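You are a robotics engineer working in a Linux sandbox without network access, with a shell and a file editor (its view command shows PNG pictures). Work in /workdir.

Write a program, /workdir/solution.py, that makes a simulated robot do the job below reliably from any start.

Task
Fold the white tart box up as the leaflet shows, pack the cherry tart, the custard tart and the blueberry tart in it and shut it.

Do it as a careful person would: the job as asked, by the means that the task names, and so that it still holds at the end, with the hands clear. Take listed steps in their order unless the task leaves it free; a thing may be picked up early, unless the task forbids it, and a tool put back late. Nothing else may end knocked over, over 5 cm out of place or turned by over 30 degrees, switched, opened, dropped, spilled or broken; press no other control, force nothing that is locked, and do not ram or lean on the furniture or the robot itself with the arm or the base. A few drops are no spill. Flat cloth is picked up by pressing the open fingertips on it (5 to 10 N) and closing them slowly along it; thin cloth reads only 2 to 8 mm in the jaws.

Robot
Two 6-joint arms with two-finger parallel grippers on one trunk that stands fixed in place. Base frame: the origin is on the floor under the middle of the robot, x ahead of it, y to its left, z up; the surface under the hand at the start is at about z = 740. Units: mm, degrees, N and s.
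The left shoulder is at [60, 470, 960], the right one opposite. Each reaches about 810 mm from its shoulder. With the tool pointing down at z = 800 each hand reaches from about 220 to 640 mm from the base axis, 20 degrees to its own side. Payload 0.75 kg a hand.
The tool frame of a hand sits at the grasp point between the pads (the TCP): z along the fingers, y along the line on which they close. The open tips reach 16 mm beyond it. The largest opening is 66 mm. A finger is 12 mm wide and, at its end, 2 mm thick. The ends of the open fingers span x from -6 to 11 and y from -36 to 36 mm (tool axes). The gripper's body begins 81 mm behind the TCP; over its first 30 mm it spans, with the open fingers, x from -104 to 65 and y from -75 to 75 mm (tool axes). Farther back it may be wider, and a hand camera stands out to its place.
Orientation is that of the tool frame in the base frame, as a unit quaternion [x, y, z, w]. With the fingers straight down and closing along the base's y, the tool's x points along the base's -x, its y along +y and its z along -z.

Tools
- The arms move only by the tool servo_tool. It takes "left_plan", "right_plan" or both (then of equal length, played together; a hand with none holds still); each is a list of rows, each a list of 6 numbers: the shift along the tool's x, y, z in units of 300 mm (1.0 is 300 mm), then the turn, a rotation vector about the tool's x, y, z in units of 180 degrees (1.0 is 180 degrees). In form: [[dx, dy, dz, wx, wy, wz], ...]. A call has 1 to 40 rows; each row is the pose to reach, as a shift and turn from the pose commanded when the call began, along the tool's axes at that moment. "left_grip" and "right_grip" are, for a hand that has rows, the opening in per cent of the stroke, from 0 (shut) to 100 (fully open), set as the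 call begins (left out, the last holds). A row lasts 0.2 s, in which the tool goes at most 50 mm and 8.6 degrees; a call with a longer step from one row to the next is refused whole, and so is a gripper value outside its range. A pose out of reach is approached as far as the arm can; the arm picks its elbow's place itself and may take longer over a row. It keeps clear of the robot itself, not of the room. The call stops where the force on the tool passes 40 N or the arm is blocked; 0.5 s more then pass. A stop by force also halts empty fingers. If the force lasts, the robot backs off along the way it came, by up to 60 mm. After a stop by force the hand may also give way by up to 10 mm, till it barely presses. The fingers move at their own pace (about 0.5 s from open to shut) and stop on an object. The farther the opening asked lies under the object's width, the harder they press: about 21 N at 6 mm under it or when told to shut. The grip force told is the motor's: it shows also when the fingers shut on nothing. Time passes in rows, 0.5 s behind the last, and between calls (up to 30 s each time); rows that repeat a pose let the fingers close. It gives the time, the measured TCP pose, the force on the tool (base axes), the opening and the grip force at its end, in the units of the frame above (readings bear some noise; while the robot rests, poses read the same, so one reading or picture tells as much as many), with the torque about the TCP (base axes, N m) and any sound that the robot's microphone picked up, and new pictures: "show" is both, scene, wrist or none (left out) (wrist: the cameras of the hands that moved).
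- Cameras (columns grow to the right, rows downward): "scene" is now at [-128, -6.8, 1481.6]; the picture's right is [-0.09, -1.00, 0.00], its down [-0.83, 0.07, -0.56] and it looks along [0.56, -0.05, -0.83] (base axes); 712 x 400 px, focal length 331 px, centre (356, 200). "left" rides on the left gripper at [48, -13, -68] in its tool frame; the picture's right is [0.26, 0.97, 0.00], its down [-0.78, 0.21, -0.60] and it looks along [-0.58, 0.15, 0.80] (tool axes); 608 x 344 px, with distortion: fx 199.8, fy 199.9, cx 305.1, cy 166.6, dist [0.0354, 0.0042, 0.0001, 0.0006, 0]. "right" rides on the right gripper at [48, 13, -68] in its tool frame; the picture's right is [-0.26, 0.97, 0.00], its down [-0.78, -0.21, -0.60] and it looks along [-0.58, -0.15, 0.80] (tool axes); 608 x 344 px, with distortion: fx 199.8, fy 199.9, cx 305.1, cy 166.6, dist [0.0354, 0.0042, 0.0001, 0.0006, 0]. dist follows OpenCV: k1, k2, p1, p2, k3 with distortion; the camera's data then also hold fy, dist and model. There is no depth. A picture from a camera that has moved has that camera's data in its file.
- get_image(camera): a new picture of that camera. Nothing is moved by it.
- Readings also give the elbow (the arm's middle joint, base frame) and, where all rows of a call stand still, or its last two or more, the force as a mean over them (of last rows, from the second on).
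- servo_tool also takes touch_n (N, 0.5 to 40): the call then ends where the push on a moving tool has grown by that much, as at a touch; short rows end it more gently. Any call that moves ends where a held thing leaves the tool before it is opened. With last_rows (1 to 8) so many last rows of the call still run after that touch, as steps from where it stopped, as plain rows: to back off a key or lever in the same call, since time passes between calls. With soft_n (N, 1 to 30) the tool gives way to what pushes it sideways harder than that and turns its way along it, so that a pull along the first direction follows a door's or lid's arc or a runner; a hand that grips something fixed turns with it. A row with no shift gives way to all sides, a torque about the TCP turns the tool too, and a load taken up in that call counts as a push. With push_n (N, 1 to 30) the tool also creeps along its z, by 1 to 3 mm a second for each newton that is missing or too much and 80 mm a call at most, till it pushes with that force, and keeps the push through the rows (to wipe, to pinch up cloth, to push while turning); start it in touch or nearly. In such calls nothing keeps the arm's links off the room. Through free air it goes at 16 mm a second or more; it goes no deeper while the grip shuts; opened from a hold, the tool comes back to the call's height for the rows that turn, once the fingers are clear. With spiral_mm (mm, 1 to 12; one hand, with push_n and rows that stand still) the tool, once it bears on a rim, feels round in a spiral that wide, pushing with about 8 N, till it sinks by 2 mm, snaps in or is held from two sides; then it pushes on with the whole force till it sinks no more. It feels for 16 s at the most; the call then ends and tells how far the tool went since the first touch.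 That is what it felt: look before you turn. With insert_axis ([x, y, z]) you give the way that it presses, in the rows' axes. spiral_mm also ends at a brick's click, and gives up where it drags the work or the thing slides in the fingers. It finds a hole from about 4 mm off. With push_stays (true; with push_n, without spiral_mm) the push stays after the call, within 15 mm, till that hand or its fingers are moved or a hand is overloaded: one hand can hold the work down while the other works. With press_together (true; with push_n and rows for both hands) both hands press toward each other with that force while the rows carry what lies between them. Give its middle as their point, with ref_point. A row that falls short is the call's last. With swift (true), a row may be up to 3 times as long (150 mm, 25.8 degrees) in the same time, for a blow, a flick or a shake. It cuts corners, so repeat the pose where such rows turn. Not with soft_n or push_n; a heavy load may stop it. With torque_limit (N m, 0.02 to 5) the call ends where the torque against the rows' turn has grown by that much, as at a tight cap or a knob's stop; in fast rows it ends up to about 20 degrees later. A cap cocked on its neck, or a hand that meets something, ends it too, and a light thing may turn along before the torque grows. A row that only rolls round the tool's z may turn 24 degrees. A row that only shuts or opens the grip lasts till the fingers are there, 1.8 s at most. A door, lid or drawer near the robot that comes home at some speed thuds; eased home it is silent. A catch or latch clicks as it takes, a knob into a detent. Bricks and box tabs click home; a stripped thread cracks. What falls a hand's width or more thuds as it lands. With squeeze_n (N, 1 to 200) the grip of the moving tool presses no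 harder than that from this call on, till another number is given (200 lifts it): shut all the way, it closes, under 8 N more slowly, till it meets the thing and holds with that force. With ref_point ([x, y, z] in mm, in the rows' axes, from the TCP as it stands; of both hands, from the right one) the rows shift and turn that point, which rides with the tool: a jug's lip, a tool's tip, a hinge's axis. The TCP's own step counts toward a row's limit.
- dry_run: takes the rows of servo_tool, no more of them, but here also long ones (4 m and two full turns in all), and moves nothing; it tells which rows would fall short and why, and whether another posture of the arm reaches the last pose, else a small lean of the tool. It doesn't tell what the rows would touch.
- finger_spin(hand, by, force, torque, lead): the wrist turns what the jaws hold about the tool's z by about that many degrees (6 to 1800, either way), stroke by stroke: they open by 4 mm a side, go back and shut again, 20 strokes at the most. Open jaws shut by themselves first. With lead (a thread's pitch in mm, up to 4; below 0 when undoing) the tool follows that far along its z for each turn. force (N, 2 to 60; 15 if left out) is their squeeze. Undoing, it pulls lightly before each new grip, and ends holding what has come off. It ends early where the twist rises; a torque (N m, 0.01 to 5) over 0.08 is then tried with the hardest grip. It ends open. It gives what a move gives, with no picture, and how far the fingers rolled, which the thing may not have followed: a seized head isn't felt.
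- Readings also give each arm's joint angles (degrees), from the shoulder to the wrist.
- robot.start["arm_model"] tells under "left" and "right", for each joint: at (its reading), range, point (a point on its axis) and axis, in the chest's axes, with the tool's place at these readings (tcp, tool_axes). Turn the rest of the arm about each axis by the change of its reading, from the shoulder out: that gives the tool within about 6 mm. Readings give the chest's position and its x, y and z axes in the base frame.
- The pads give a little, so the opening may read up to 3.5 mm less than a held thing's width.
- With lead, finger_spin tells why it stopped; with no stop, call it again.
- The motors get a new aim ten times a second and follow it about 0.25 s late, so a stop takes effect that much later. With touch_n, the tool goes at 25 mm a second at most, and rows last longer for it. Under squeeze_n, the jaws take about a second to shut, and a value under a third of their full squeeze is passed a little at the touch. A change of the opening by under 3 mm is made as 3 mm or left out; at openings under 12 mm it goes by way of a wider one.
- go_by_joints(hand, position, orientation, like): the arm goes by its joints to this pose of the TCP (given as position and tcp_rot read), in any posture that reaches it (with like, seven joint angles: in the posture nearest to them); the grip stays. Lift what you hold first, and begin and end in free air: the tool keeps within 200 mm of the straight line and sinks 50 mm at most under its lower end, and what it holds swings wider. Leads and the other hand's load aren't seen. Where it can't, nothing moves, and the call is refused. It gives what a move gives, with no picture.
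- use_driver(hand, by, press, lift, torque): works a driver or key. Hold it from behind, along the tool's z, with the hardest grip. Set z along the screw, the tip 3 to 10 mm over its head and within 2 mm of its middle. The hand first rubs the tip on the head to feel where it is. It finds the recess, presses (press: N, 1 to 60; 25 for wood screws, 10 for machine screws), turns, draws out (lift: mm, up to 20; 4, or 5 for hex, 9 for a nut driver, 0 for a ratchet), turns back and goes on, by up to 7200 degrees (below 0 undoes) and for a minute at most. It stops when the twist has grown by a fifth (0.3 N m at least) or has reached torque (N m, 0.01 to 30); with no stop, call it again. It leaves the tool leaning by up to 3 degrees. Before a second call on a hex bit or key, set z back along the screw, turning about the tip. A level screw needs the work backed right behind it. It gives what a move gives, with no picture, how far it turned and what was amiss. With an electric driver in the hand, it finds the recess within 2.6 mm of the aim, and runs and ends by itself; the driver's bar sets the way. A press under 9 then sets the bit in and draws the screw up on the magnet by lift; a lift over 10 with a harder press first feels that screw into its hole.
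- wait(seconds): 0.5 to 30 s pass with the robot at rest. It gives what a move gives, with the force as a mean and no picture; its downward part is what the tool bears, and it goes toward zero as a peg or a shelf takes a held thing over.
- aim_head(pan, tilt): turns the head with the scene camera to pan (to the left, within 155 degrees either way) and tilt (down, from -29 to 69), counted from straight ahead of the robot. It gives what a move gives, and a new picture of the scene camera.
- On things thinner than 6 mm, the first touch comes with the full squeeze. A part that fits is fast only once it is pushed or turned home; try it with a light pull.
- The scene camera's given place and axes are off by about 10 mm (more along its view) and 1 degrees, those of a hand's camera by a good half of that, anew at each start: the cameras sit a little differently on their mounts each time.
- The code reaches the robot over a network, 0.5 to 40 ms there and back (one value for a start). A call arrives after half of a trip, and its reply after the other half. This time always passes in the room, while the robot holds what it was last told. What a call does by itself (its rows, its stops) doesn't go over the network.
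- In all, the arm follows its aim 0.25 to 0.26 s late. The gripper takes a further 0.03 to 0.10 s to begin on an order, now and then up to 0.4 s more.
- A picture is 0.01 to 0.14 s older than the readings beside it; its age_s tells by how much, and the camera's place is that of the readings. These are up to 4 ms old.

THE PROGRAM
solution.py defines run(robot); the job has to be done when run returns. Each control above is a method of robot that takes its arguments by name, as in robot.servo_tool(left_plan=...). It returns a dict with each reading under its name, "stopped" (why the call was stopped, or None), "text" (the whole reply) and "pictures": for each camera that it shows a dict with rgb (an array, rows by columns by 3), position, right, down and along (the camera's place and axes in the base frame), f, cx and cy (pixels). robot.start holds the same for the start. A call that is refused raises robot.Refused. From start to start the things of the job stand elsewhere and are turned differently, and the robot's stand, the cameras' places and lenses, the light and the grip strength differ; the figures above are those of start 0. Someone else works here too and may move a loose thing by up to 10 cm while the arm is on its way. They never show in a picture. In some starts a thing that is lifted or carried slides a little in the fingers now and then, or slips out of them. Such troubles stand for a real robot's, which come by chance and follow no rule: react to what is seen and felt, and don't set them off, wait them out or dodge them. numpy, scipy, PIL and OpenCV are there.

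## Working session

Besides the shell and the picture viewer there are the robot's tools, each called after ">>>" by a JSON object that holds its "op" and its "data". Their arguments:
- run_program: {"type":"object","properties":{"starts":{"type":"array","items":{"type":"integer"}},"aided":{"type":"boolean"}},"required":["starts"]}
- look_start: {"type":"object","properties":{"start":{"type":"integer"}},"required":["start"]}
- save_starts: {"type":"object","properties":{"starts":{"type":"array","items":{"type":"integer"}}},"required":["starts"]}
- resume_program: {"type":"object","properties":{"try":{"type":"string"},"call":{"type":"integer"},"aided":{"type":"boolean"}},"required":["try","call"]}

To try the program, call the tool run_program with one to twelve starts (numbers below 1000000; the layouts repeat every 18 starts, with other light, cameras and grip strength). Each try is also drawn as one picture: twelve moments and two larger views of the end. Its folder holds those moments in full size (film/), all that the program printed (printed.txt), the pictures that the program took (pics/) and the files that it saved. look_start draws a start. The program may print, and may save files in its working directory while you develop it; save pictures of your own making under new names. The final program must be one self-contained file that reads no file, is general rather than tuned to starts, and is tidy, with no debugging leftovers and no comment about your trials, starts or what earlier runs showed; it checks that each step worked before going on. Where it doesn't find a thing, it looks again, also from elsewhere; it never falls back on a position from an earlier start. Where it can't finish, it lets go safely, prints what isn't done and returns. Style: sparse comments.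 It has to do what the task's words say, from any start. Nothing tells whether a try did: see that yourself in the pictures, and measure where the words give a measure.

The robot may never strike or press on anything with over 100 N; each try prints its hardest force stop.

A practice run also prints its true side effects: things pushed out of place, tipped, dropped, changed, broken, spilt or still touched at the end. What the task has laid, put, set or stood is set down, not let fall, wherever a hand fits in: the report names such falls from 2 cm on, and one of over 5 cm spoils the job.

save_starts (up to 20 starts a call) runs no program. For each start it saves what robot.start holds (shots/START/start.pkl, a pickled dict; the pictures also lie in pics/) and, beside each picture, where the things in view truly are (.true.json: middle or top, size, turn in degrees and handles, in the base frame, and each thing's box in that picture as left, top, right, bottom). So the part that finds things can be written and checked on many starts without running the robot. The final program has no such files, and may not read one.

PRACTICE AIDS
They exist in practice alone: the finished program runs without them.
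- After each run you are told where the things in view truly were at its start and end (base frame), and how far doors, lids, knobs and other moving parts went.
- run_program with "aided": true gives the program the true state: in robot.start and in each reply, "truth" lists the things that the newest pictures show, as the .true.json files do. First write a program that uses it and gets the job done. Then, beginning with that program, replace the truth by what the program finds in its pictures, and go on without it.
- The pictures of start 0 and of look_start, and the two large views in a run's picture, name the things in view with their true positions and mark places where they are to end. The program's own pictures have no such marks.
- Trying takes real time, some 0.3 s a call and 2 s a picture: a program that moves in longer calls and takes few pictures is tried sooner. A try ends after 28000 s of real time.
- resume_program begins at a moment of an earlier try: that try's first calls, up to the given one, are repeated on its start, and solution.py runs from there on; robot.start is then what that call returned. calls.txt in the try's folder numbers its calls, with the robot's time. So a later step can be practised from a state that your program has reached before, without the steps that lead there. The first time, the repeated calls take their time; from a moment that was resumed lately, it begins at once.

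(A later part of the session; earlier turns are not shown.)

```bash
cd /workdir && cat src/b_box.py src/d_plan.py src/f_run.py
```

```text
# ---------------------------------------------------------------- the box

# Blank frame: origin under the middle of the base, x to the front wall, y to the far side.
CARD = 3.


def mirrored(half):
    half = np.array(half, float)
    return np.vstack([half, half[::-1] * [1, -1]])


def make_panels():
    """name: (parent, crease frame with y outward, outline on the flat blank)"""
    def crease(x, y, outward):
        return pose(rz(outward - 90), [x, y, CARD / 2])

    panels = {
        'base': (None, None, mirrored([(89.1, 84), (-89, 84)])),
        'front': ('base', crease(89.1, 0, 0), mirrored([(142.3, 85.2), (89.1, 85.2)])),
        'top': ('front', crease(142.3, 0, 0), mirrored([(149, 81.3), (142.3, 81.3)])),
        'inner': ('top', crease(149, 0, 0),
                  mirrored([(200, 27), (203, 30), (203, 61), (200, 64), (200, 78.6), (149, 81.3)])),
        'back': ('base', crease(-89, 0, 180), mirrored([(-89, 84), (-142, 84)])),
        'lid': ('back', crease(-142, 0, 180), mirrored([(-142, 79.4), (-310.4, 79.4)])),
        'flap': ('lid', crease(-310.4, 0, 180), mirrored([(-310.4, 75), (-356, 63.5)]))}
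    side = np.array([(86.3, 84), (86.3, 137.2), (-86.3, 137.2), (-86.3, 84)])
    ear = np.array([(85.7, 87), (145.7, 87), (145.7, 125.3), (125.5, 135.1), (85.7, 135.1)])
    wing = np.array([(-148.5, 79.4), (-150, 87), (-158, 99.5), (-174, 112), (-197.5, 124.7), (-286.5, 124.7),
                     (-304, 79.4)])
    for name, s in (('near', -1), ('far', 1)):
        panels[name + ' side'] = ('base', crease(0, 84 * s, 90 * s), (side * [1, s])[::s])
        panels[name + ' wing'] = ('lid', crease(-242, 79.4 * s, 90 * s), (wing * [1, s])[::s])
        for end, e in (('front', 1), ('back', -1)):
            panels['%s %s ear' % (name, end)] = (name + ' side', crease(85.7 * e, 111 * s, 90 - 90 * e),
                                                 (ear * [e, s])[::e * s])
    return panels


PANELS = make_panels()
CREASES = list(PANELS)[1:]
LOCKED = {'front': 90., 'top': 81., 'inner': 98., 'near side': 90., 'far side': 90., 'near front ear': 90.,
          'far front ear': 90.}


def length_of(name):
    _, crease, outline = PANELS[name]
    return tf(inv(crease), np.c_[outline, np.zeros(len(outline))])[:, 1].max()


def along_outline(outline, spacing):
    return np.vstack([np.linspace(a, b, int(norm(b - a) / spacing) + 1, endpoint=False)
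                      for a, b in zip(outline, np.roll(outline, -1, 0))])


RIMS = {name: along_outline(np.c_[p[2], np.full(len(p[2]), CARD / 2)], 12) for name, p in PANELS.items()}


class Box:
    def __init__(self, base, angle=()):
        self.base = base
        self.angle = dict.fromkeys(CREASES, 0.)
        self.angle.update(angle)

    def slack(self):
        """By how much each crease may have moved by itself."""
        locked = self.angle['inner'] > 85
        return np.array([.01 if abs(a) < 1 or locked and name in LOCKED else 2. for name, a in self.angle.items()])

    def frames(self):
        """For each panel, the pose that takes it from the flat blank to the room."""
        out = {'base': self.base}
        for name in CREASES:
            parent, crease, _ = PANELS[name]
            out[name] = out[parent] @ crease @ pose(rx(self.angle[name])) @ inv(crease)
        return out

    def crease(self, name):
        return self.frames()[PANELS[name][0]] @ PANELS[name][1]

    def corners(self):
        return [tf(F, np.c_[PANELS[name][2], np.full(len(PANELS[name][2]), CARD / 2)])
                for name, F in self.frames().items()]

    def rims(self, but=()):
        return np.vstack([tf(F, RIMS[name]) for name, F in self.frames().items() if name not in but])


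def span(name, low, high):
    return [{name: angle} for angle in np.arange(low, high + 1, 4.)]


# ---------------------------------------------------------------- moving about

OPEN = 66.
PARK = {hand: place(DOWN, [300, -440 * SIGN[hand], 950]) for hand in SIGN}
ASIDE = {'left': place(rz(50) @ DOWN, [210, 650, 1030]), 'right': PARK['right']}


def best(choices, rate):
    """The first choice with room enough, else the roomiest, and its room."""
    found = None, -np.inf
    for choice in choices:
        room = rate(choice)
        if room > found[1]:
            found = choice, room
        if room >= 0:
            break
    return found


def need(found):
    choice, room = found
    if room < -27:
        raise NoRoom('a hand finds no room for its work')
    return choice


class Planner(Mover):
    def __init__(self, robot):
        super().__init__(robot)
        self.box, self.room, self.tarts = None, Room(), {}
        self.alone = False

    def things(self, but):
        """Points on what stands about and is not to be touched."""
        P = [CRUST + [*centre, TABLE + 11] for kind, centre in self.tarts.items() if not (kind in but or self.alone)]
        P = np.vstack(P + [[[0, 0, 1e4]]] + ([self.box.rims(but)] if self.box else []))
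        return P[P[:, 2] > TABLE + 8]

    def ease(self, hand, path, width=OPEN, touching=()):
        """How much room the tightest pose of a path leaves; under 0 it is too tight."""
        joints = [ik(hand, T) for T in path]
        if any(q is None for q in joints) or abs(np.diff(joints + joints[-1:], axis=0)).max() > 150:
            return -999
        limit = min(min((q - Q_MIN).min(), (Q_MAX - q).min(), q[4] - 8, q[2] - 20) for q in joints)
        if limit < 1:
            return limit - 100
        other = self.arm[OTHER[hand]]
        own, theirs = hand_blocks(hand, width), hand_blocks(other.hand, other.width)
        points, their_points = block_points(own), tf(other.goal, block_points(theirs))
        their_arm, things = forearm(other.hand, other.goal), self.things(touching)
        room = [4 * (limit - 7)]
        for T in path:
            back, there = inv(T), tf(T, points)
            room += [block_gap(DECK, there) - 25, norm((there - shoulder(hand))[:, :2], axis=1).min() - 95,
                     tf(T, block_points(own[:4]))[:, 2].min() - TABLE - 5,
                     2 * (block_gap(own, tf(back, things)) - 8), self.room.gap(there) - 20]
            if apart(T, other.goal)[0] < 500 and not self.alone:
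                room += [block_gap(own, tf(back, their_points)) - 30, block_gap(own, tf(back, their_arm)) - 65,
                         block_gap(theirs, tf(inv(other.goal), there)) - 30,
                         block_gap(theirs, tf(inv(other.goal), forearm(hand, T))) - 65]
        return min(room)

    def swing(self, hand, T, **options):
        """Go to T through free air, by way of the hand's own side or from higher up if need be."""
        start = self.arm[hand].goal
        home = tf(PARK[hand], TIP)

        def leg(A, B):
            a, b = ik(hand, A), ik(hand, B)
            if a is None or b is None:
                return [B]
            n = int(max(abs(b - a).max() / 7, apart(A, B)[0] / 40)) + 1
            return [place(fk(hand, q)[:3, :3], p) for q, p in
                    zip(np.linspace(a, b, n + 1)[1:], np.linspace(tf(A, TIP), tf(B, TIP), n + 1)[1:])]

        def drawn_back(A, share, up):
            p, q = tf(A, TIP), ik(hand, A)
            p = p + (home - p) * share + [0, 0, up]
            turn = bearing(p - shoulder(hand)) - SIGN[hand] * q[0]
            return place(rz(turn) @ A[:3, :3], p)

        if ik(hand, T) is None:
            raise Failed('a pose is out of reach')
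        routes = [[]] + [[drawn_back(start, s, up), drawn_back(T, s, up)]
                         for s, up in ((.2, 0), (.25, 20), (0, 70), (.5, 30), (1, 0), (.3, 130))]
        paths = [sum((leg(A, B) for A, B in zip([start] + route, route + [T])), []) for route in routes]
        ends = min(0, self.ease(hand, [start]), self.ease(hand, [T]))
        path = need(best(paths, lambda path: self.ease(hand, path[:-1] or path) - max(ends, -40)))
        self.go(hand, *path, step=45, turn=8, **options)

    def parked(self, hand):
        return apart(self.arm[hand].goal, PARK[hand])[0] < 5

    def park(self, hand):
        if not self.parked(hand):
            self.rise(hand, 100)
            self.swing(hand, PARK[hand], grip=OPEN, squeeze_n=200)
            if norm(self.miss(hand)) > 12:
                self.anchor(hand)
                self.go(hand, PARK[hand])

    def hover(self, hand, T, height=100, **options):
        self.rise(hand, height, carrying=options.get('carrying', False))
        self.swing(hand, shift(0, 0, TABLE + height - tf(T, TIP)[2]) @ T, **options)

    def retreat(self, hand):
        """Let go of whatever the hand presses or holds, back it out and park it."""
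        arm = self.arm[hand]
        if arm.press:
            self.go(hand, shift(0, 0, 4) @ arm.goal, press=0, rows=3)
        if arm.grip_force > 2 and arm.width > .8:
            self.go(hand, arm.goal, grip=arm.width + 16, squeeze_n=200, hold=2, free=False)
        if not self.parked(hand) and block_gap(hand_blocks(hand, arm.width), tf(inv(arm.goal), self.things(()))) < 30:
            backs = [arm.goal @ shift(0, 0, -far) for far in (60 + 60 * norm(arm.goal[:2, 2]), 50, 25, 0)]
            self.go(hand, best(backs, lambda T: joint_margin(hand, T) - 1)[0])
        self.park(hand)

    def clear_hands(self):
        for attempt in range(3):
            try:
                for hand in sorted(SIGN, key=lambda hand: self.arm[hand].press):
                    self.retreat(hand)
                return
            except Stopped as trouble:
                print('clear the hands: %s' % trouble)
        raise Failed('the hands do not come clear')


# ---------------------------------------------------------------- looking

class Looker(Planner):
    def __init__(self, robot):
        super().__init__(robot)
        self.calibration = Calibration(self.arm, robot.start)
        self.axes, self.unsure = {}, set(TARTS)

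    def view(self, name, slack=None):
        picture = self.robot.get_image(camera=name)['pictures'][name]
        camera = self.calibration.camera(name, self.calibration.joints(name, picture))
        return View(picture, camera, slack or ((.5, .04) if name == 'scene' else (.5, .15)))

    def find_blank(self):
        """Find the flat box, with the hands out of the way; gives the view that shows it."""
        for hand in SIGN:
            self.swing(hand, ASIDE[hand], grip=OPEN)
        for pan in (0, 25, -25):
            self.robot.aim_head(pan=pan, tilt=56)
            view, box = self.view('scene', (10, 1)), Box(flat_pose(420, 80, 0))
            box.base = search(box, view, 400, range(0, 360, 5))
            if fit(box, [view], np.r_[30, 30, 10, box.slack()], (8, 6, 4, 3, 2, 2))[1] > .5:
                self.box = box
                return view
        raise Failed('the flat box is not found')

    def map_room(self, view, box):
        view.camera = self.calibration.camera('scene', told_pose(view.lens))
        box.base = search(box, view, 60, range(-6, 7, 2))
        self.room = Room()
        self.room.add_table(view, box)
        self.room.add_leaflet(view, box)

    def get_bearings(self):
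        for hand in SIGN:
            self.anchor(hand)
        view = self.find_blank()
        blank = Box(self.box.base)
        self.map_room(view, blank)
        self.survey(8)
        self.map_room(view, blank)
        self.find_tarts()

    def sight(self, name):
        """Add a picture of the box to the calibration, if the box is plain in it."""
        view, box = self.view(name, (15, 3)), Box(self.box.base, self.box.angle)
        view.camera = box.base @ inv(search(box, view, 70, range(-12, 13, 3))) @ view.camera
        told, share = fit(box, [view], np.r_[[.001] * 3, box.slack()], (16, 12, 8, 4, 3, 2, 2)[2 * (name == 'scene'):])
        if share > .5:
            self.calibration.add(name, view, box, told)

    def viewpoints(self, hand, count, targets=None):
        """Poses that show some points, or the box, to a hand's camera from postures as unlike as can be."""
        if targets is None:
            targets = [P for P in tf(self.box.base, [[70, 0, 0], [-50, 0, 0], [-170, 0, 0]]) if P[0] > 290]
        leans = [(0, 0)] + [(lean, way) for lean in (22, 42) for way in range(0, 360, 60)]
        poses = [place(rz(way) @ ry(lean) @ rz(spin - way) @ DOWN, target, [-20, 0, distance])
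                 for target in targets for lean, way in leans for spin in range(0, 360, 45) for distance in (140, 240)]
        poses = [T for T in poses
                 if joint_margin(hand, T) > 10 and (abs(ik(hand, T)[3:] - [0, 75, 0]) < [70, 50, 140]).all()]
        postures = np.reshape([ik(hand, T) for T in poses], (-1, 6)) * [2, 2, 2, 1.5, 2, 1]
        chosen, unlike = [], norm(postures - postures.sum(0) / max(1, len(poses)), axis=1) + 500
        while len(chosen) < count and unlike.max(initial=0) > 0:
            i = unlike.argmax()
            unlike[i] = 0
            if self.ease(hand, [poses[i], shift(0, 0, -30) @ poses[i]]) >= 0:
                chosen.append(poses[i])
                unlike = np.minimum(unlike, norm(postures - postures[i], axis=1))
        return sorted(chosen, key=lambda T: ik(hand, T)[5])

    def tour(self, hand, count, targets=None):
        """Lead a hand round its viewpoints, leaving out those that it can't get to."""
        for T in self.viewpoints(hand, count, targets):
            try:
                self.swing(hand, T, grip=OPEN)
            except Failed:
                continue
            yield

    def survey(self, count):
        """Calibrate both arms and the head on the box where it lies."""
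        calibration = self.calibration
        self.clear_hands()
        for hand in SIGN:
            for _ in range(3):
                before = len(calibration.sights)
                calibration.places.append([*self.box.base[:2, 3], yaw_of(self.box.base)])
                self.sight('scene')
                calibration.solve()
                start = self.box.base = flat_pose(*calibration.places[-1])
                for _ in self.tour(hand, count):
                    self.sight(hand)
                self.park(hand)
                self.look()
                if apart(start, self.box.base, (0, 0, 0))[0] < 15 and len(calibration.sights) > before + 3:
                    break
                del calibration.sights[before:], calibration.places[-1]
            else:
                raise Failed('the %s camera does not make out the box' % hand)
            calibration.solve()
            self.box.base = flat_pose(*calibration.places[-1])
        for hand, arm in self.arm.items():
            arm.goal = arm.pose
            self.go(hand, PARK[hand])
        self.room.add_table(self.look()[0], self.box)

    def follow(self, start, views, guesses):
        box, cameras = Box(start, self.box.angle), [view.camera for view in views]
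        fit(box, views, np.r_[10, 10, 3, box.slack() / 20], (5, 3))
        for some in guesses:
            scan(box, views, some)
        loose = [any(name in some[0] for some in guesses) for name in CREASES]
        share = fit(box, views, np.r_[10, 10, 3, np.where(loose, 5, box.slack())], (3, 2, 2))[1]
        for view, camera in zip(views, cameras):
            view.camera = camera
        return share, box

    def packed(self, kind):
        """Whether a tart stands in the box, by itself and where the wings and the flap come down clear of it."""
        x, y, _ = tf(inv(self.box.base), [*self.tarts[kind], TABLE])
        free = all(norm(self.tarts[kind] - centre) > 45 for other, centre in self.tarts.items() if other != kind)
        standing = kind not in self.unsure and self.axes[kind][2] > .9
        return self.box.angle['back'] > 25 and standing and free and -62 < x < 49 and abs(y) < 50

    def box_at(self, base):
        """Take a new place of the box; what is packed in it goes along."""
        move = base @ inv(self.box.base)
        self.tarts.update({kind: tf(move, [*self.tarts[kind], TABLE])[:2] for kind in filter(self.packed, self.tarts)})
        self.box.base = base

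    def look(self, *guesses):
        """Bring the model of the box up to date. Each argument lists the states that some creases may be in."""
        for attempt in range(3):
            near = [hand for hand, arm in self.arm.items() if not (self.parked(hand) or arm.press)]
            views = [self.view(name) for name in ['scene'] + near]
            found = [self.follow(self.box.base, views, guesses)]
            if found[0][0] < .55:
                found.append(self.follow(search(self.box, views[0], 150, range(-40, 41, 4)), views, guesses))
            share, box = max(found, key=lambda fitted: fitted[0])
            if share > .4:
                self.box.angle = box.angle
                self.box_at(box.base)
                return views
            self.clear_hands()
            for T in self.viewpoints('right', attempt):
                self.swing('right', T)
        raise Failed('the box is lost from sight')

    def approach(self, hand, T, height=100, **options):
        """Hover over a pose in the box's frame and look again; gives that pose in the room."""
        start = self.box.base
        self.hover(hand, start @ T, height, squeeze_n=200, **options)
        above = self.arm[hand].goal
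        self.look()
        if apart(start @ T, self.box.base @ T)[0] > 10 or self.arm[hand].goal is not above:
            raise Failed('the box has moved')
        return self.box.base @ T

    def note_tarts(self, camera, kinds, grid=Grid((500, 0), 540, 2.5)):
        """Take the places of some tarts from a picture. One that has fallen over shows no filling, so it is told
        by being the one that is missed, and only from nearby."""
        def allowed(spot):
            return (self.room.support(spot) > -45 and self.room.gap([*spot, TABLE]) > 0
                    and all(norm(spot - centre) > 30 for kind, centre in self.tarts.items() if kind not in kinds))

        found, fallen = {}, []
        for clear, tart, colour in find_tarts(self.view(camera), grid, allowed):
            if upright(tart) and clear > .2:
                found.setdefault(kind_of(colour), tart)
            elif clear > .3 and camera != 'scene':
                fallen.append(tart)
        for kind in self.unsure & set(self.tarts) - set(found):
            found.update((kind, tart) for tart in fallen[::-1] if norm(tart[:2, 3] - self.tarts[kind]) < 250)
        for kind in set(kinds) & set(found):
            if kind in self.unsure or norm(found[kind][:2, 3] - self.tarts[kind]) > 12:
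                self.tarts[kind], self.axes[kind] = found[kind][:2, 3], found[kind][:3, 2]
                self.unsure = self.unsure - {kind}

    def check_tart(self, hand, kind):
        """Look at a tart from the hand that is above it."""
        self.unsure.add(kind)
        self.note_tarts(hand, [kind], Grid(self.tarts[kind], 140, 2))

    def find_tarts(self):
        """Look where the tarts are, and search from nearer for those whose place is in doubt."""
        self.clear_hands()
        self.note_tarts('scene', TARTS)
        last = [[*self.tarts[kind], TABLE] for kind in self.unsure if kind in self.tarts]
        anywhere = [[x, y, TABLE] for x in (350, 550) for y in (-300, 0, 300)]
        for (count, targets), hand in product(((2, last), (6, anywhere)), SIGN):
            if self.unsure:
                for _ in self.tour(hand, count, targets):
                    self.note_tarts(hand, self.unsure)
                    if not self.unsure:
                        break
                self.park(hand)
        if self.unsure:
            raise Failed('the %s tart is not found' % ' and the '.join(self.unsure))


def run(robot):
    Job(robot).do()
```

```bash
cd /workdir && sed -n 1,430p src/e_job.py
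```

```text
# ---------------------------------------------------------------- moving the tarts and the box

PAD = TIP - [0, 0, 8]
SPOTS = [[-38, -26, 0], [32, -26, 0], [0, 28, 0]] + [[x, y, 0] for x in (-44, 0, 40) for y in (-38, 0, 38)]
BENCH, FRONT_BENCH = (435, -15, -82), (395, -30, -80)
EAR_IN = 74
SIDES_UP = {'far side': 90, 'far front ear': -36, 'far back ear': -36, 'near side': 90}
LATER = [Box(flat_pose(*BENCH), SIDES_UP), Box(flat_pose(*FRONT_BENCH), {**SIDES_UP, 'near front ear': 90})]
PLACES = [(x, y, yaw) for x in range(395, 456, 20) for y in (-45, -30, -15, 0, 20, 40, 60, 80)
          for yaw in (-88, -82, -76, -70)]
RUN_UP = np.array([[200, -25, 0], [345, -25, 0], [345, 25, 0], [200, 25, 0]])  # where the right hand comes in low


def stretch(P):
    return np.min([norm(P - shoulder(hand)[:2], axis=-1) for hand in SIGN], 0)


class Carrier(Looker):
    def __init__(self, robot):
        super().__init__(robot)
        self.stuck = set()  # tarts that no hand can set aside for now

    def see_to(self, what, done, action, guesses=(), tries=5):
        """Repeat an action until a look shows that it has worked. By what it has felt, the action may give
        narrower guesses for that look."""
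        for attempt in range(tries):
            if done():
                return
            try:
                felt = action(attempt)
            except Failed as trouble:
                print('%s: %s' % (what, trouble))
                self.clear_hands()
                felt = None
            self.look(*felt or guesses)
        if not done():
            raise Failed('could not ' + what)

    def grasps(self, hand, kind, centre, height, axis=UP):
        """Poses with the pads across a tart's rim, at each slant and spin of the hand, and the room that each has."""
        if abs(axis[2]) > .9:
            turns = [bearing(shoulder(hand)[:2] - centre) + np.array(sorted(range(-90, 91, 15), key=abs))]
        else:
            turns = [[bearing(axis)], [bearing(-axis)]]
        return [best([flat_pose(*centre + 5 * axis[:2], turn) @ place(ry(slant) @ DOWN @ rz(spin), height * UP, PAD)
                      for turn in some], lambda T: self.ease(hand, [shift(0, 0, 68) @ T, T], OPEN - 3, [kind]))
                for some in turns for slant in (8, 16, 24, 33, 42) for spin in (180, 0)]

    def pad_height(self, centre, tilt):
        inside = abs(tf(inv(self.box.base), [*centre, TABLE])[:2]).max() < 80
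        return np.interp(tilt, [11, 34, 66, 97, 180], [13, 21, 22, 26, 9]) + CARD * inside

    def ways(self, kind, start, axis=UP):
        """A function that gives, for a goal, the hand and its two poses to take a tart there, and their room.
        A tart that has fallen over is set down so that it tips back."""
        picks = {hand: self.grasps(hand, kind, start, self.pad_height(start, tilt_of(axis)), axis) for hand in SIGN}
        limit = np.interp(tilt_of(axis), [0, 66, 180], [11, 34, 97])

        def way(goal):
            found, level = [(None, -999)], self.pad_height(goal, 0)
            for hand in [hand for hand in picks if max(room for _, room in picks[hand]) > -27]:
                for (pick, first), (put, second) in product(picks[hand], self.grasps(hand, kind, goal, level)):
                    tilt = tilt_of(put[:3, :3] @ pick[:3, :3].T @ axis)
                    awkward = tilt_of(-pick[:3, 2]) + tilt_of(-put[:3, 2]) + 4 * max(0, tilt + 11 - limit)
                    if tilt < limit:
                        put = shift(0, 0, self.pad_height(goal, tilt) - level) @ put
                        found.append(((hand, pick, put), min(0, first, second) - awkward / 12))
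            return max(found, key=lambda way: way[1])
        return way

    def move_tart(self, kind, choose):
        """Carry a tart by the way that `choose` picks, once a look from close above bears its place out."""
        for _ in range(4):
            start, axis = self.tarts[kind], self.axes[kind]
            hand, pick, put = need(choose(self.ways(kind, start, axis)))
            self.retreat(OTHER[hand])
            self.hover(hand, pick, 75, grip=OPEN, squeeze_n=200)
            self.check_tart(hand, kind)
            if kind in self.unsure or self.packed(kind):
                break
            if norm(self.tarts[kind] - start) < 14 and self.axes[kind] @ axis > .95:
                self.carry(kind, hand, shift(*self.tarts[kind] - start, 0) @ pick, put)
                return self.check_tart(hand, kind)
        raise Failed('the %s tart is not where it seemed to be' % kind)

    def carry(self, kind, hand, pick, put):
        """Take a tart softly by its sides and set it down."""
        arm, base = self.arm[hand], self.box.base
        held = lambda: 35 < arm.width < 57
        self.go(hand, shift(0, 0, 26 + 20 * (self.axes[kind][2] < .9)) @ pick)
        self.settle(hand)
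        self.go(hand, pick, step=8)
        self.unsure.add(kind)
        self.go(hand, pick, grip=30, squeeze_n=3, hold=8)
        if not held():
            self.set_down(hand, pick, 0)
            raise Failed('the fingers have missed the %s tart' % kind)
        del self.tarts[kind]
        passing = np.linspace(tf(pick, PAD), tf(put, PAD), 40)
        height = 70 if norm(self.things(())[:, None, :2] - passing[:, :2], axis=2).min() < 45 else 30
        try:
            self.hover(hand, put, height, carrying=True)
            if height > 30:
                self.box_at(self.follow(base, [self.view('scene')], ())[1].base)
            if apart(base, self.box.base, (0, 0, 0))[0] > 8:
                self.hover(hand, pick, height, carrying=True)
                put = pick
            if not held():
                raise Failed('the %s tart has slipped out of the fingers' % kind)
            self.set_down(hand, put)
        except Failed as trouble:
            if held() and 'left the tool' not in str(trouble):
                self.hover(hand, pick, height, carrying=True)
                self.set_down(hand, pick)
            raise
        finally:
            self.tarts[kind] = tf(arm.goal, PAD)[:2]

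    def set_down(self, hand, T, above=24):
        if above:
            self.go(hand, shift(0, 0, above) @ T, carrying=True)
            self.settle(hand)
            self.go(hand, T, step=8, carrying=True)
        self.go(hand, T, grip=OPEN - 3, squeeze_n=200, hold=2)
        self.rise(hand, 90)

    def clearance(self, boxes, passing=()):
        """How far each cell of the table is from the ground that some boxes and the work on them take up."""
        ground = [outline for box in [*boxes, *passing] for outline in box.corners()]
        ground += [tf(box.base, RUN_UP) for box in boxes if box.angle['near front ear'] > EAR_IN > box.angle['front']]
        return self.room.grid.distance(self.room.grid.paint(ground))

    def stuck_gap(self, *ground):
        return min([self.room.grid.read(self.clearance(*ground), self.tarts[kind])[0] - 37 for kind in self.stuck],
                   default=99)

    def free_spots(self, kind, clearance):
        """Places on the table for a tart, the nearest first."""
        grid, start = self.room.grid, self.tarts[kind]
        free = ((clearance > 48) & (self.room.edge > 38) & (self.room.obstacle > 65) & (stretch(grid.points) < 655)
                & (grid.points[..., 0] > 285) & (grid.points[..., 1] < 330))
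        for other in set(self.tarts) - {kind}:
            free &= norm(grid.points - self.tarts[other], axis=2) > 63
        spots = grid.points[free]
        while len(spots):
            spot = spots[(norm(spots - start, axis=1) + 2 * np.maximum(stretch(spots) - 600, 0)).argmin()]
            spots = spots[norm(spots - spot, axis=1) > 25]
            yield spot

    def set_aside(self, kind, *clearances):
        def choose(way):
            spots = [spot for clearance in clearances for spot in islice(self.free_spots(kind, clearance), 12)]
            return way(need(best(spots, lambda spot: way(spot)[1] + 8)))

        self.move_tart(kind, choose)

    def clear_way(self, route):
        """Set aside the tarts that lie in the way of the box, or that its walls would put out of reach."""
        def in_the_way(kind):
            near = self.room.grid.read(now, self.tarts[kind]) < (29 if kind in self.stuck else 38)
            return (near or self.axes[kind][2] < .9) and not self.packed(kind)

        boxes = [Box(base, self.box.angle) for base in route]
        now = self.clearance(boxes[-1:], boxes)
        early = self.box.angle['far side'] > 70 > self.box.angle['near side']
        remote = {kind for kind, centre in self.tarts.items() if early and stretch(centre) > 662}
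        for _ in range(9):
            blocking = list(filter(in_the_way, self.tarts))
            if not (blocking or remote):
                return
            kind = min(blocking or remote, key=lambda kind: self.tarts[kind][1])
            remote.discard(kind)
            self.clear_hands()
            try:
                self.set_aside(kind, self.clearance(boxes[-1:] + LATER, boxes), now)
            except Failed as trouble:
                print('set the %s tart aside: %s' % (kind, trouble))
                if blocking and isinstance(trouble, NoRoom):
                    self.stuck.add(kind)
                    break
            self.find_tarts()
        raise Failed('the tarts are in the way')

    def pack(self, kind):
        """Put a tart in the box, or nearer to it if no hand gets it there in one go."""
        def choose(way):
            others = [centre for other, centre in self.tarts.items() if other != kind]
            goal = best(tf(self.box.base, SPOTS)[:, :2], lambda spot: norm(others - spot, axis=1).min() - 58)[0]
            found = way(goal)
            if found[1] < -20:
                spots = sorted(self.free_spots(kind, self.clearance([self.box])), key=lambda spot: norm(spot - goal))
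                relay, room = best(spots[:25], lambda spot: min(way(spot)[1] + 12, self.ways(kind, spot)(goal)[1] + 18))
                return way(relay) if room > found[1] + 18 else found
            return found

        if self.axes[kind][2] < .9:
            self.set_aside(kind, self.clearance([self.box]))
        else:
            self.move_tart(kind, choose)

    def pack_tarts(self):
        for _ in range(14):
            self.find_tarts()
            left = [kind for kind in TARTS if not self.packed(kind)]
            if not left:
                return
            try:
                self.pack(left[0])
            except Failed as trouble:
                print('pack the %s tart: %s' % (left[0], trouble))
            self.clear_hands()
            self.look()
        raise Failed('could not pack the %s tart' % left[0])

    def drag(self, route):
        """Press on the flat box with the open fingertips and draw it along."""
        hand, arm = 'left', self.arm['left']
        spots = [place(rz(spin) @ DOWN, [x, 0, CARD]) for x in (-60, 0, 50) for spin in (0, 180, 90, 270)]
        spot = need(best(spots, lambda T: self.ease(hand, [base @ T for base in route[::4]], 50)))
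        T = self.approach(hand, spot, grip=50)
        self.go(hand, shift(0, 0, 6) @ T)
        self.settle(hand)
        self.go(hand, T, press=8, rows=3)
        self.go(hand, route[-1] @ spot, step=10, turn=3)
        self.insist(hand)
        arm.goal = arm.pose
        self.go(hand, shift(0, 0, 4) @ arm.goal, press=0)
        self.rise(hand, 90)

    def slide(self, route):
        """Take the box by its far side and slide it along."""
        hand = 'left'
        side = Box(np.eye(4), self.box.angle).frames()['far side']
        grasps = [place(ry(lean) @ DOWN @ rz(spin), tf(side, [x, 108.5, CARD / 2]))
                  for lean in (0, -10, 10, -20, -30) for x in (-30, -55, 0, 30) for spin in (0, 180)]
        grasp = need(best(grasps, lambda T: min(self.ease(hand, [base @ T for base in route[::4]], 40, CREASES),
                                                self.ease(hand, [route[0] @ T], 40, ['far side']))))
        T = self.approach(hand, grasp, 90, grip=40)
        self.go(hand, T)
        self.settle(hand, 1.5)
        self.go(hand, T, grip=0, squeeze_n=16, hold=4, free=False)
        try:
            self.go(hand, *[shift(0, 0, 1.5) @ base @ grasp for base in route[1:]], step=15, turn=4)
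            self.settle(hand, 2)
        finally:
            self.box_at(min(route, key=lambda base: sum(apart(base @ grasp, self.arm[hand].pose))))
        self.go(hand, route[-1] @ grasp, grip=30, hold=2, free=False)
        self.rise(hand, 90)

    def route(self, goal):
        """Poses of the box on its way to a goal, near the robot and clear of the leaflet."""
        def at(t, dip, power):
            x, y, _ = (start + (goal - start) * t)[:3, 3]
            return flat_pose(x - dip * sin(180 * t), y, yaw_of(start) + turn * t ** power)

        def room(route):
            rooms = [min(self.gap_at(base), self.room.support(base[:2, 3]) - 55, base[0, 3] - min(335, start[0, 3]))
                     for base in route[2:]]
            return min(*rooms, 3 * self.stuck_gap([], [Box(base, self.box.angle) for base in route]) + 12)

        start = self.box.base
        turn = wrap(yaw_of(goal) - yaw_of(start))
        dips = [1.4 * abs(turn), .7 * abs(turn), 0, 40]
        return best([[at(t, dip, power) for t in np.linspace(0, 1, 17)] for dip in dips for power in (.6, 1, 2, 4)],
                    room)[0]

    def gap_at(self, base):
        return self.room.gap(Box(base, self.box.angle).rims()) - 18

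    def room_at(self, base, rooms):
        """The least of the rooms that a step would have with the box elsewhere, and no tart or other hand about."""
        box = self.box
        self.box, self.alone = Box(base, box.angle), True
        least = min(self.room.support(base[:2, 3]) - 50, self.stuck_gap([self.box]))
        for room in rooms():
            least = min(least, room)
            if least < -40:
                break
        self.box, self.alone = box, False
        return least

    def better_place(self, rooms, bench):
        """Where a step has more room than it has now, if it needs more."""
        start = self.box.base
        here = self.room_at(start, rooms)
        if here > -8:
            return None
        if self.box.angle['far side'] < 70:
            shifts = [(x, y) for x in range(-120, 121, 20) for y in range(-160, 161, 20)]
            places = [shift(*d, 0) @ start for d in sorted(shifts, key=norm)]
        else:
            places = [flat_pose(*p) for p in sorted(PLACES, key=lambda p: norm(np.subtract(p, bench) * [1, 1, 3]))]
        goal, there = best([base for base in places if self.gap_at(base) > 0],
                           lambda base: self.room_at(base, rooms) - 4)
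        return goal if there > here + 2 else None

    def bring(self, rooms, bench=BENCH):
        """Get the box to where a step has room, and the tarts out of its way."""
        self.stuck = set()
        for attempt in range(7):
            goal = self.better_place(rooms, bench) if attempt < 6 else None
            try:
                if goal is None:
                    return self.clear_way([self.box.base])
                self.find_tarts()
                route = self.route(goal)
                self.clear_way(route)
                self.drag(route) if self.box.angle['far side'] < 70 else self.slide(route)
            except Failed as trouble:
                print('make room: %s' % trouble)
                self.clear_hands()
            self.look()
        raise Failed('no room can be made for the next step')


# ---------------------------------------------------------------- folding

def fingertip(side, width=OPEN):
    return TIP + [0, side * width / 2, 0]


class Stance:
    """Poses of a hand that rolls about its inner fingertip, which stands just behind a crease."""

    def __init__(self, box, name, along, flip, lean, inset):
        self.box, self.name, self.flip = box, name, flip
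        self.foot = np.array([along, -inset, 0.])
        self.R = ry(lean) @ DOWN @ rz(90 - 90 * flip)
        self.floor = CARD

    def frame(self):
        return self.box.crease(self.name) @ shift(0, 0, -CARD / 2)

    def at(self, width):
        return fingertip(-self.flip, width)

    def pose(self, roll, width, height=CARD):
        return self.frame() @ place(rx(roll) @ self.R, self.foot + [0, 0, height + self.floor - CARD], self.at(width))

    def settle_on(self, T, width):
        """Take the place where the fingertip has come to stand; gives the hand's roll there."""
        p = tf(inv(self.frame()) @ T, self.at(width))
        self.foot[:2], self.floor = p[:2], p[2]
        return deg(np.arcsin(self.flip * T[2, 1]))


STANDS = {'far side': (-45, -65, -15, 15, 45, 65), 'near side': (45, 65, 25, 0, -25, -50), 'far wing': (0, 30),
          'near wing': (0, -30), 'flap': (0, 30, -30), 'inner': (0, -20, 20, -50, 50)}
FRONT = ('front', 'top', 'inner')
FRONT_STATES = [LOCKED] + [{'front': a, 'top': share * a, 'inner': b}
                           for a in range(0, 61, 6) for share in (0, .6, 1) for b in (18, 36, 54, 70)]


class Folder(Carrier):
    def __init__(self, robot):
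        super().__init__(robot)
        self.lifted, self.shallow = set(), set()

    def stance(self, hand, name, inset, rolls, spare=0):
        """How the hand best stands astride a crease, one fingertip `inset` behind it, and the room that it has."""
        def room(stance):
            outer = tf(stance.pose(0, OPEN), fingertip(stance.flip))
            poses = [stance.pose(0, OPEN, 90)] + [stance.pose(roll, width) for roll, width in rolls]
            return min(2 * (self.room.support(outer) - 16), self.ease(hand, poses, OPEN, (name, 'inner')) + spare)

        return best([Stance(self.box, name, along, flip, lean, inset)
                     for lean in (0, 6, -6, 12, -12) for along in STANDS[name] for flip in (1, -1)], room)

    def lifting_stance(self, hand, name, slips=0):
        """After slips the hand stands closer to the crease, or more upright at the cost of some room."""
        reach, angle = (51, 40) if name == 'inner' else (length_of(name), 53)
        inset = 3.5 if slips % 2 else min(11, 62 - reach)
        rolls = [(-4, OPEN), (angle / 2, 60), (angle, 60)]
        return self.stance(hand, name, inset, rolls, 12 * (slips % 4 > 1)), reach, angle

    def folding_stance(self, hand, name, deepest=OPEN):
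        """The flap is folded to 120 degrees only, so that its spring holds the lid; all else to 154."""
        last, inset = (27, 12) if name == 'flap' else (48, (length_of(name) * sin(16) + CARD) / cos(48))
        inset = min(inset, deepest)
        return self.stance(hand, name, inset, [(0, OPEN), (last / 2, 30), (last, 12)]), inset, last

    def crease_rooms(self, name):
        if self.box.angle[name] < 20:
            yield self.lifting_stance('left', name)[0][1]
        yield self.folding_stance('left', name)[0][1] + 10

    def stand(self, hand, stance, roll, width, force):
        self.approach(hand, inv(self.box.base) @ stance.pose(roll, width), 90, grip=width)
        self.go(hand, stance.pose(roll, width, 30), stance.pose(roll, width, 8), step=10)
        self.settle(hand)
        self.go(hand, stance.pose(roll, width, 3.5), press=force, rows=4, at=stance.at(width * .6))

    def roll_to(self, hand, stance, roll, width, brace=0, press=20, **options):
        """Roll about the pressed inner fingertip; brace takes part of the jaws' pull off that fingertip."""
        self.go(hand, stance.pose(roll, width), press=press, at=stance.at(width),
                push=-brace * stance.frame()[:2, 1], turn=4, rows=2, **options)

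    def drop_edge(self, hand, stance):
        arm = self.arm[hand]
        roll = stance.settle_on(arm.pose, arm.width)
        widths = np.linspace(arm.width, OPEN, 2 + int((OPEN - arm.width) / 9))[1:]
        self.roll_to(hand, stance, roll, arm.width, press=12)
        for roll, width in [(roll, w) for w in widths] + [(3, OPEN)]:
            self.roll_to(hand, stance, roll, width, press=10, grip=width)
        self.go(hand, stance.pose(3, OPEN, 10), press=0, rows=2)
        self.go(hand, stance.pose(0, OPEN, 80))

    def lift_edge(self, hand, name, attempt):
        """Raise a panel off the table: one fingertip pins the card behind the crease, the other presses on the
        panel's edge from outside and lifts it as the hand rolls."""
        arm, flat = self.arm[hand], self.box.angle[name] < 4
        found, reach, angle = self.lifting_stance(hand, name, attempt * flat)
        stance = need(found)
        width = reach - stance.foot[1] + 4
        self.stand(hand, stance, -4, width, 14)
        level = stance.settle_on(arm.pose, arm.width)
        heights = lambda: tf(arm.pose, [fingertip(stance.flip, arm.width), stance.at(arm.width)])[:, 2]
        ground, inner = heights()
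        # Shift the load to the inner fingertip until the outer one barely touches the table.
        for level in level + np.arange(1, 8) * .45:
            self.roll_to(hand, stance, level, width)
            before, (outer, inner) = inner, heights()
            ground = min(ground, outer)
            if outer > ground + .3 and inner > before - .25:
                break
        stance.settle_on(arm.pose, arm.width)
        self.roll_to(hand, stance, level, width - 4, 2, grip=reach - 10, squeeze_n=11 if flat else 7.5, hold=2)
        for roll in (level + .8, angle * .35, angle * .7, angle):
```

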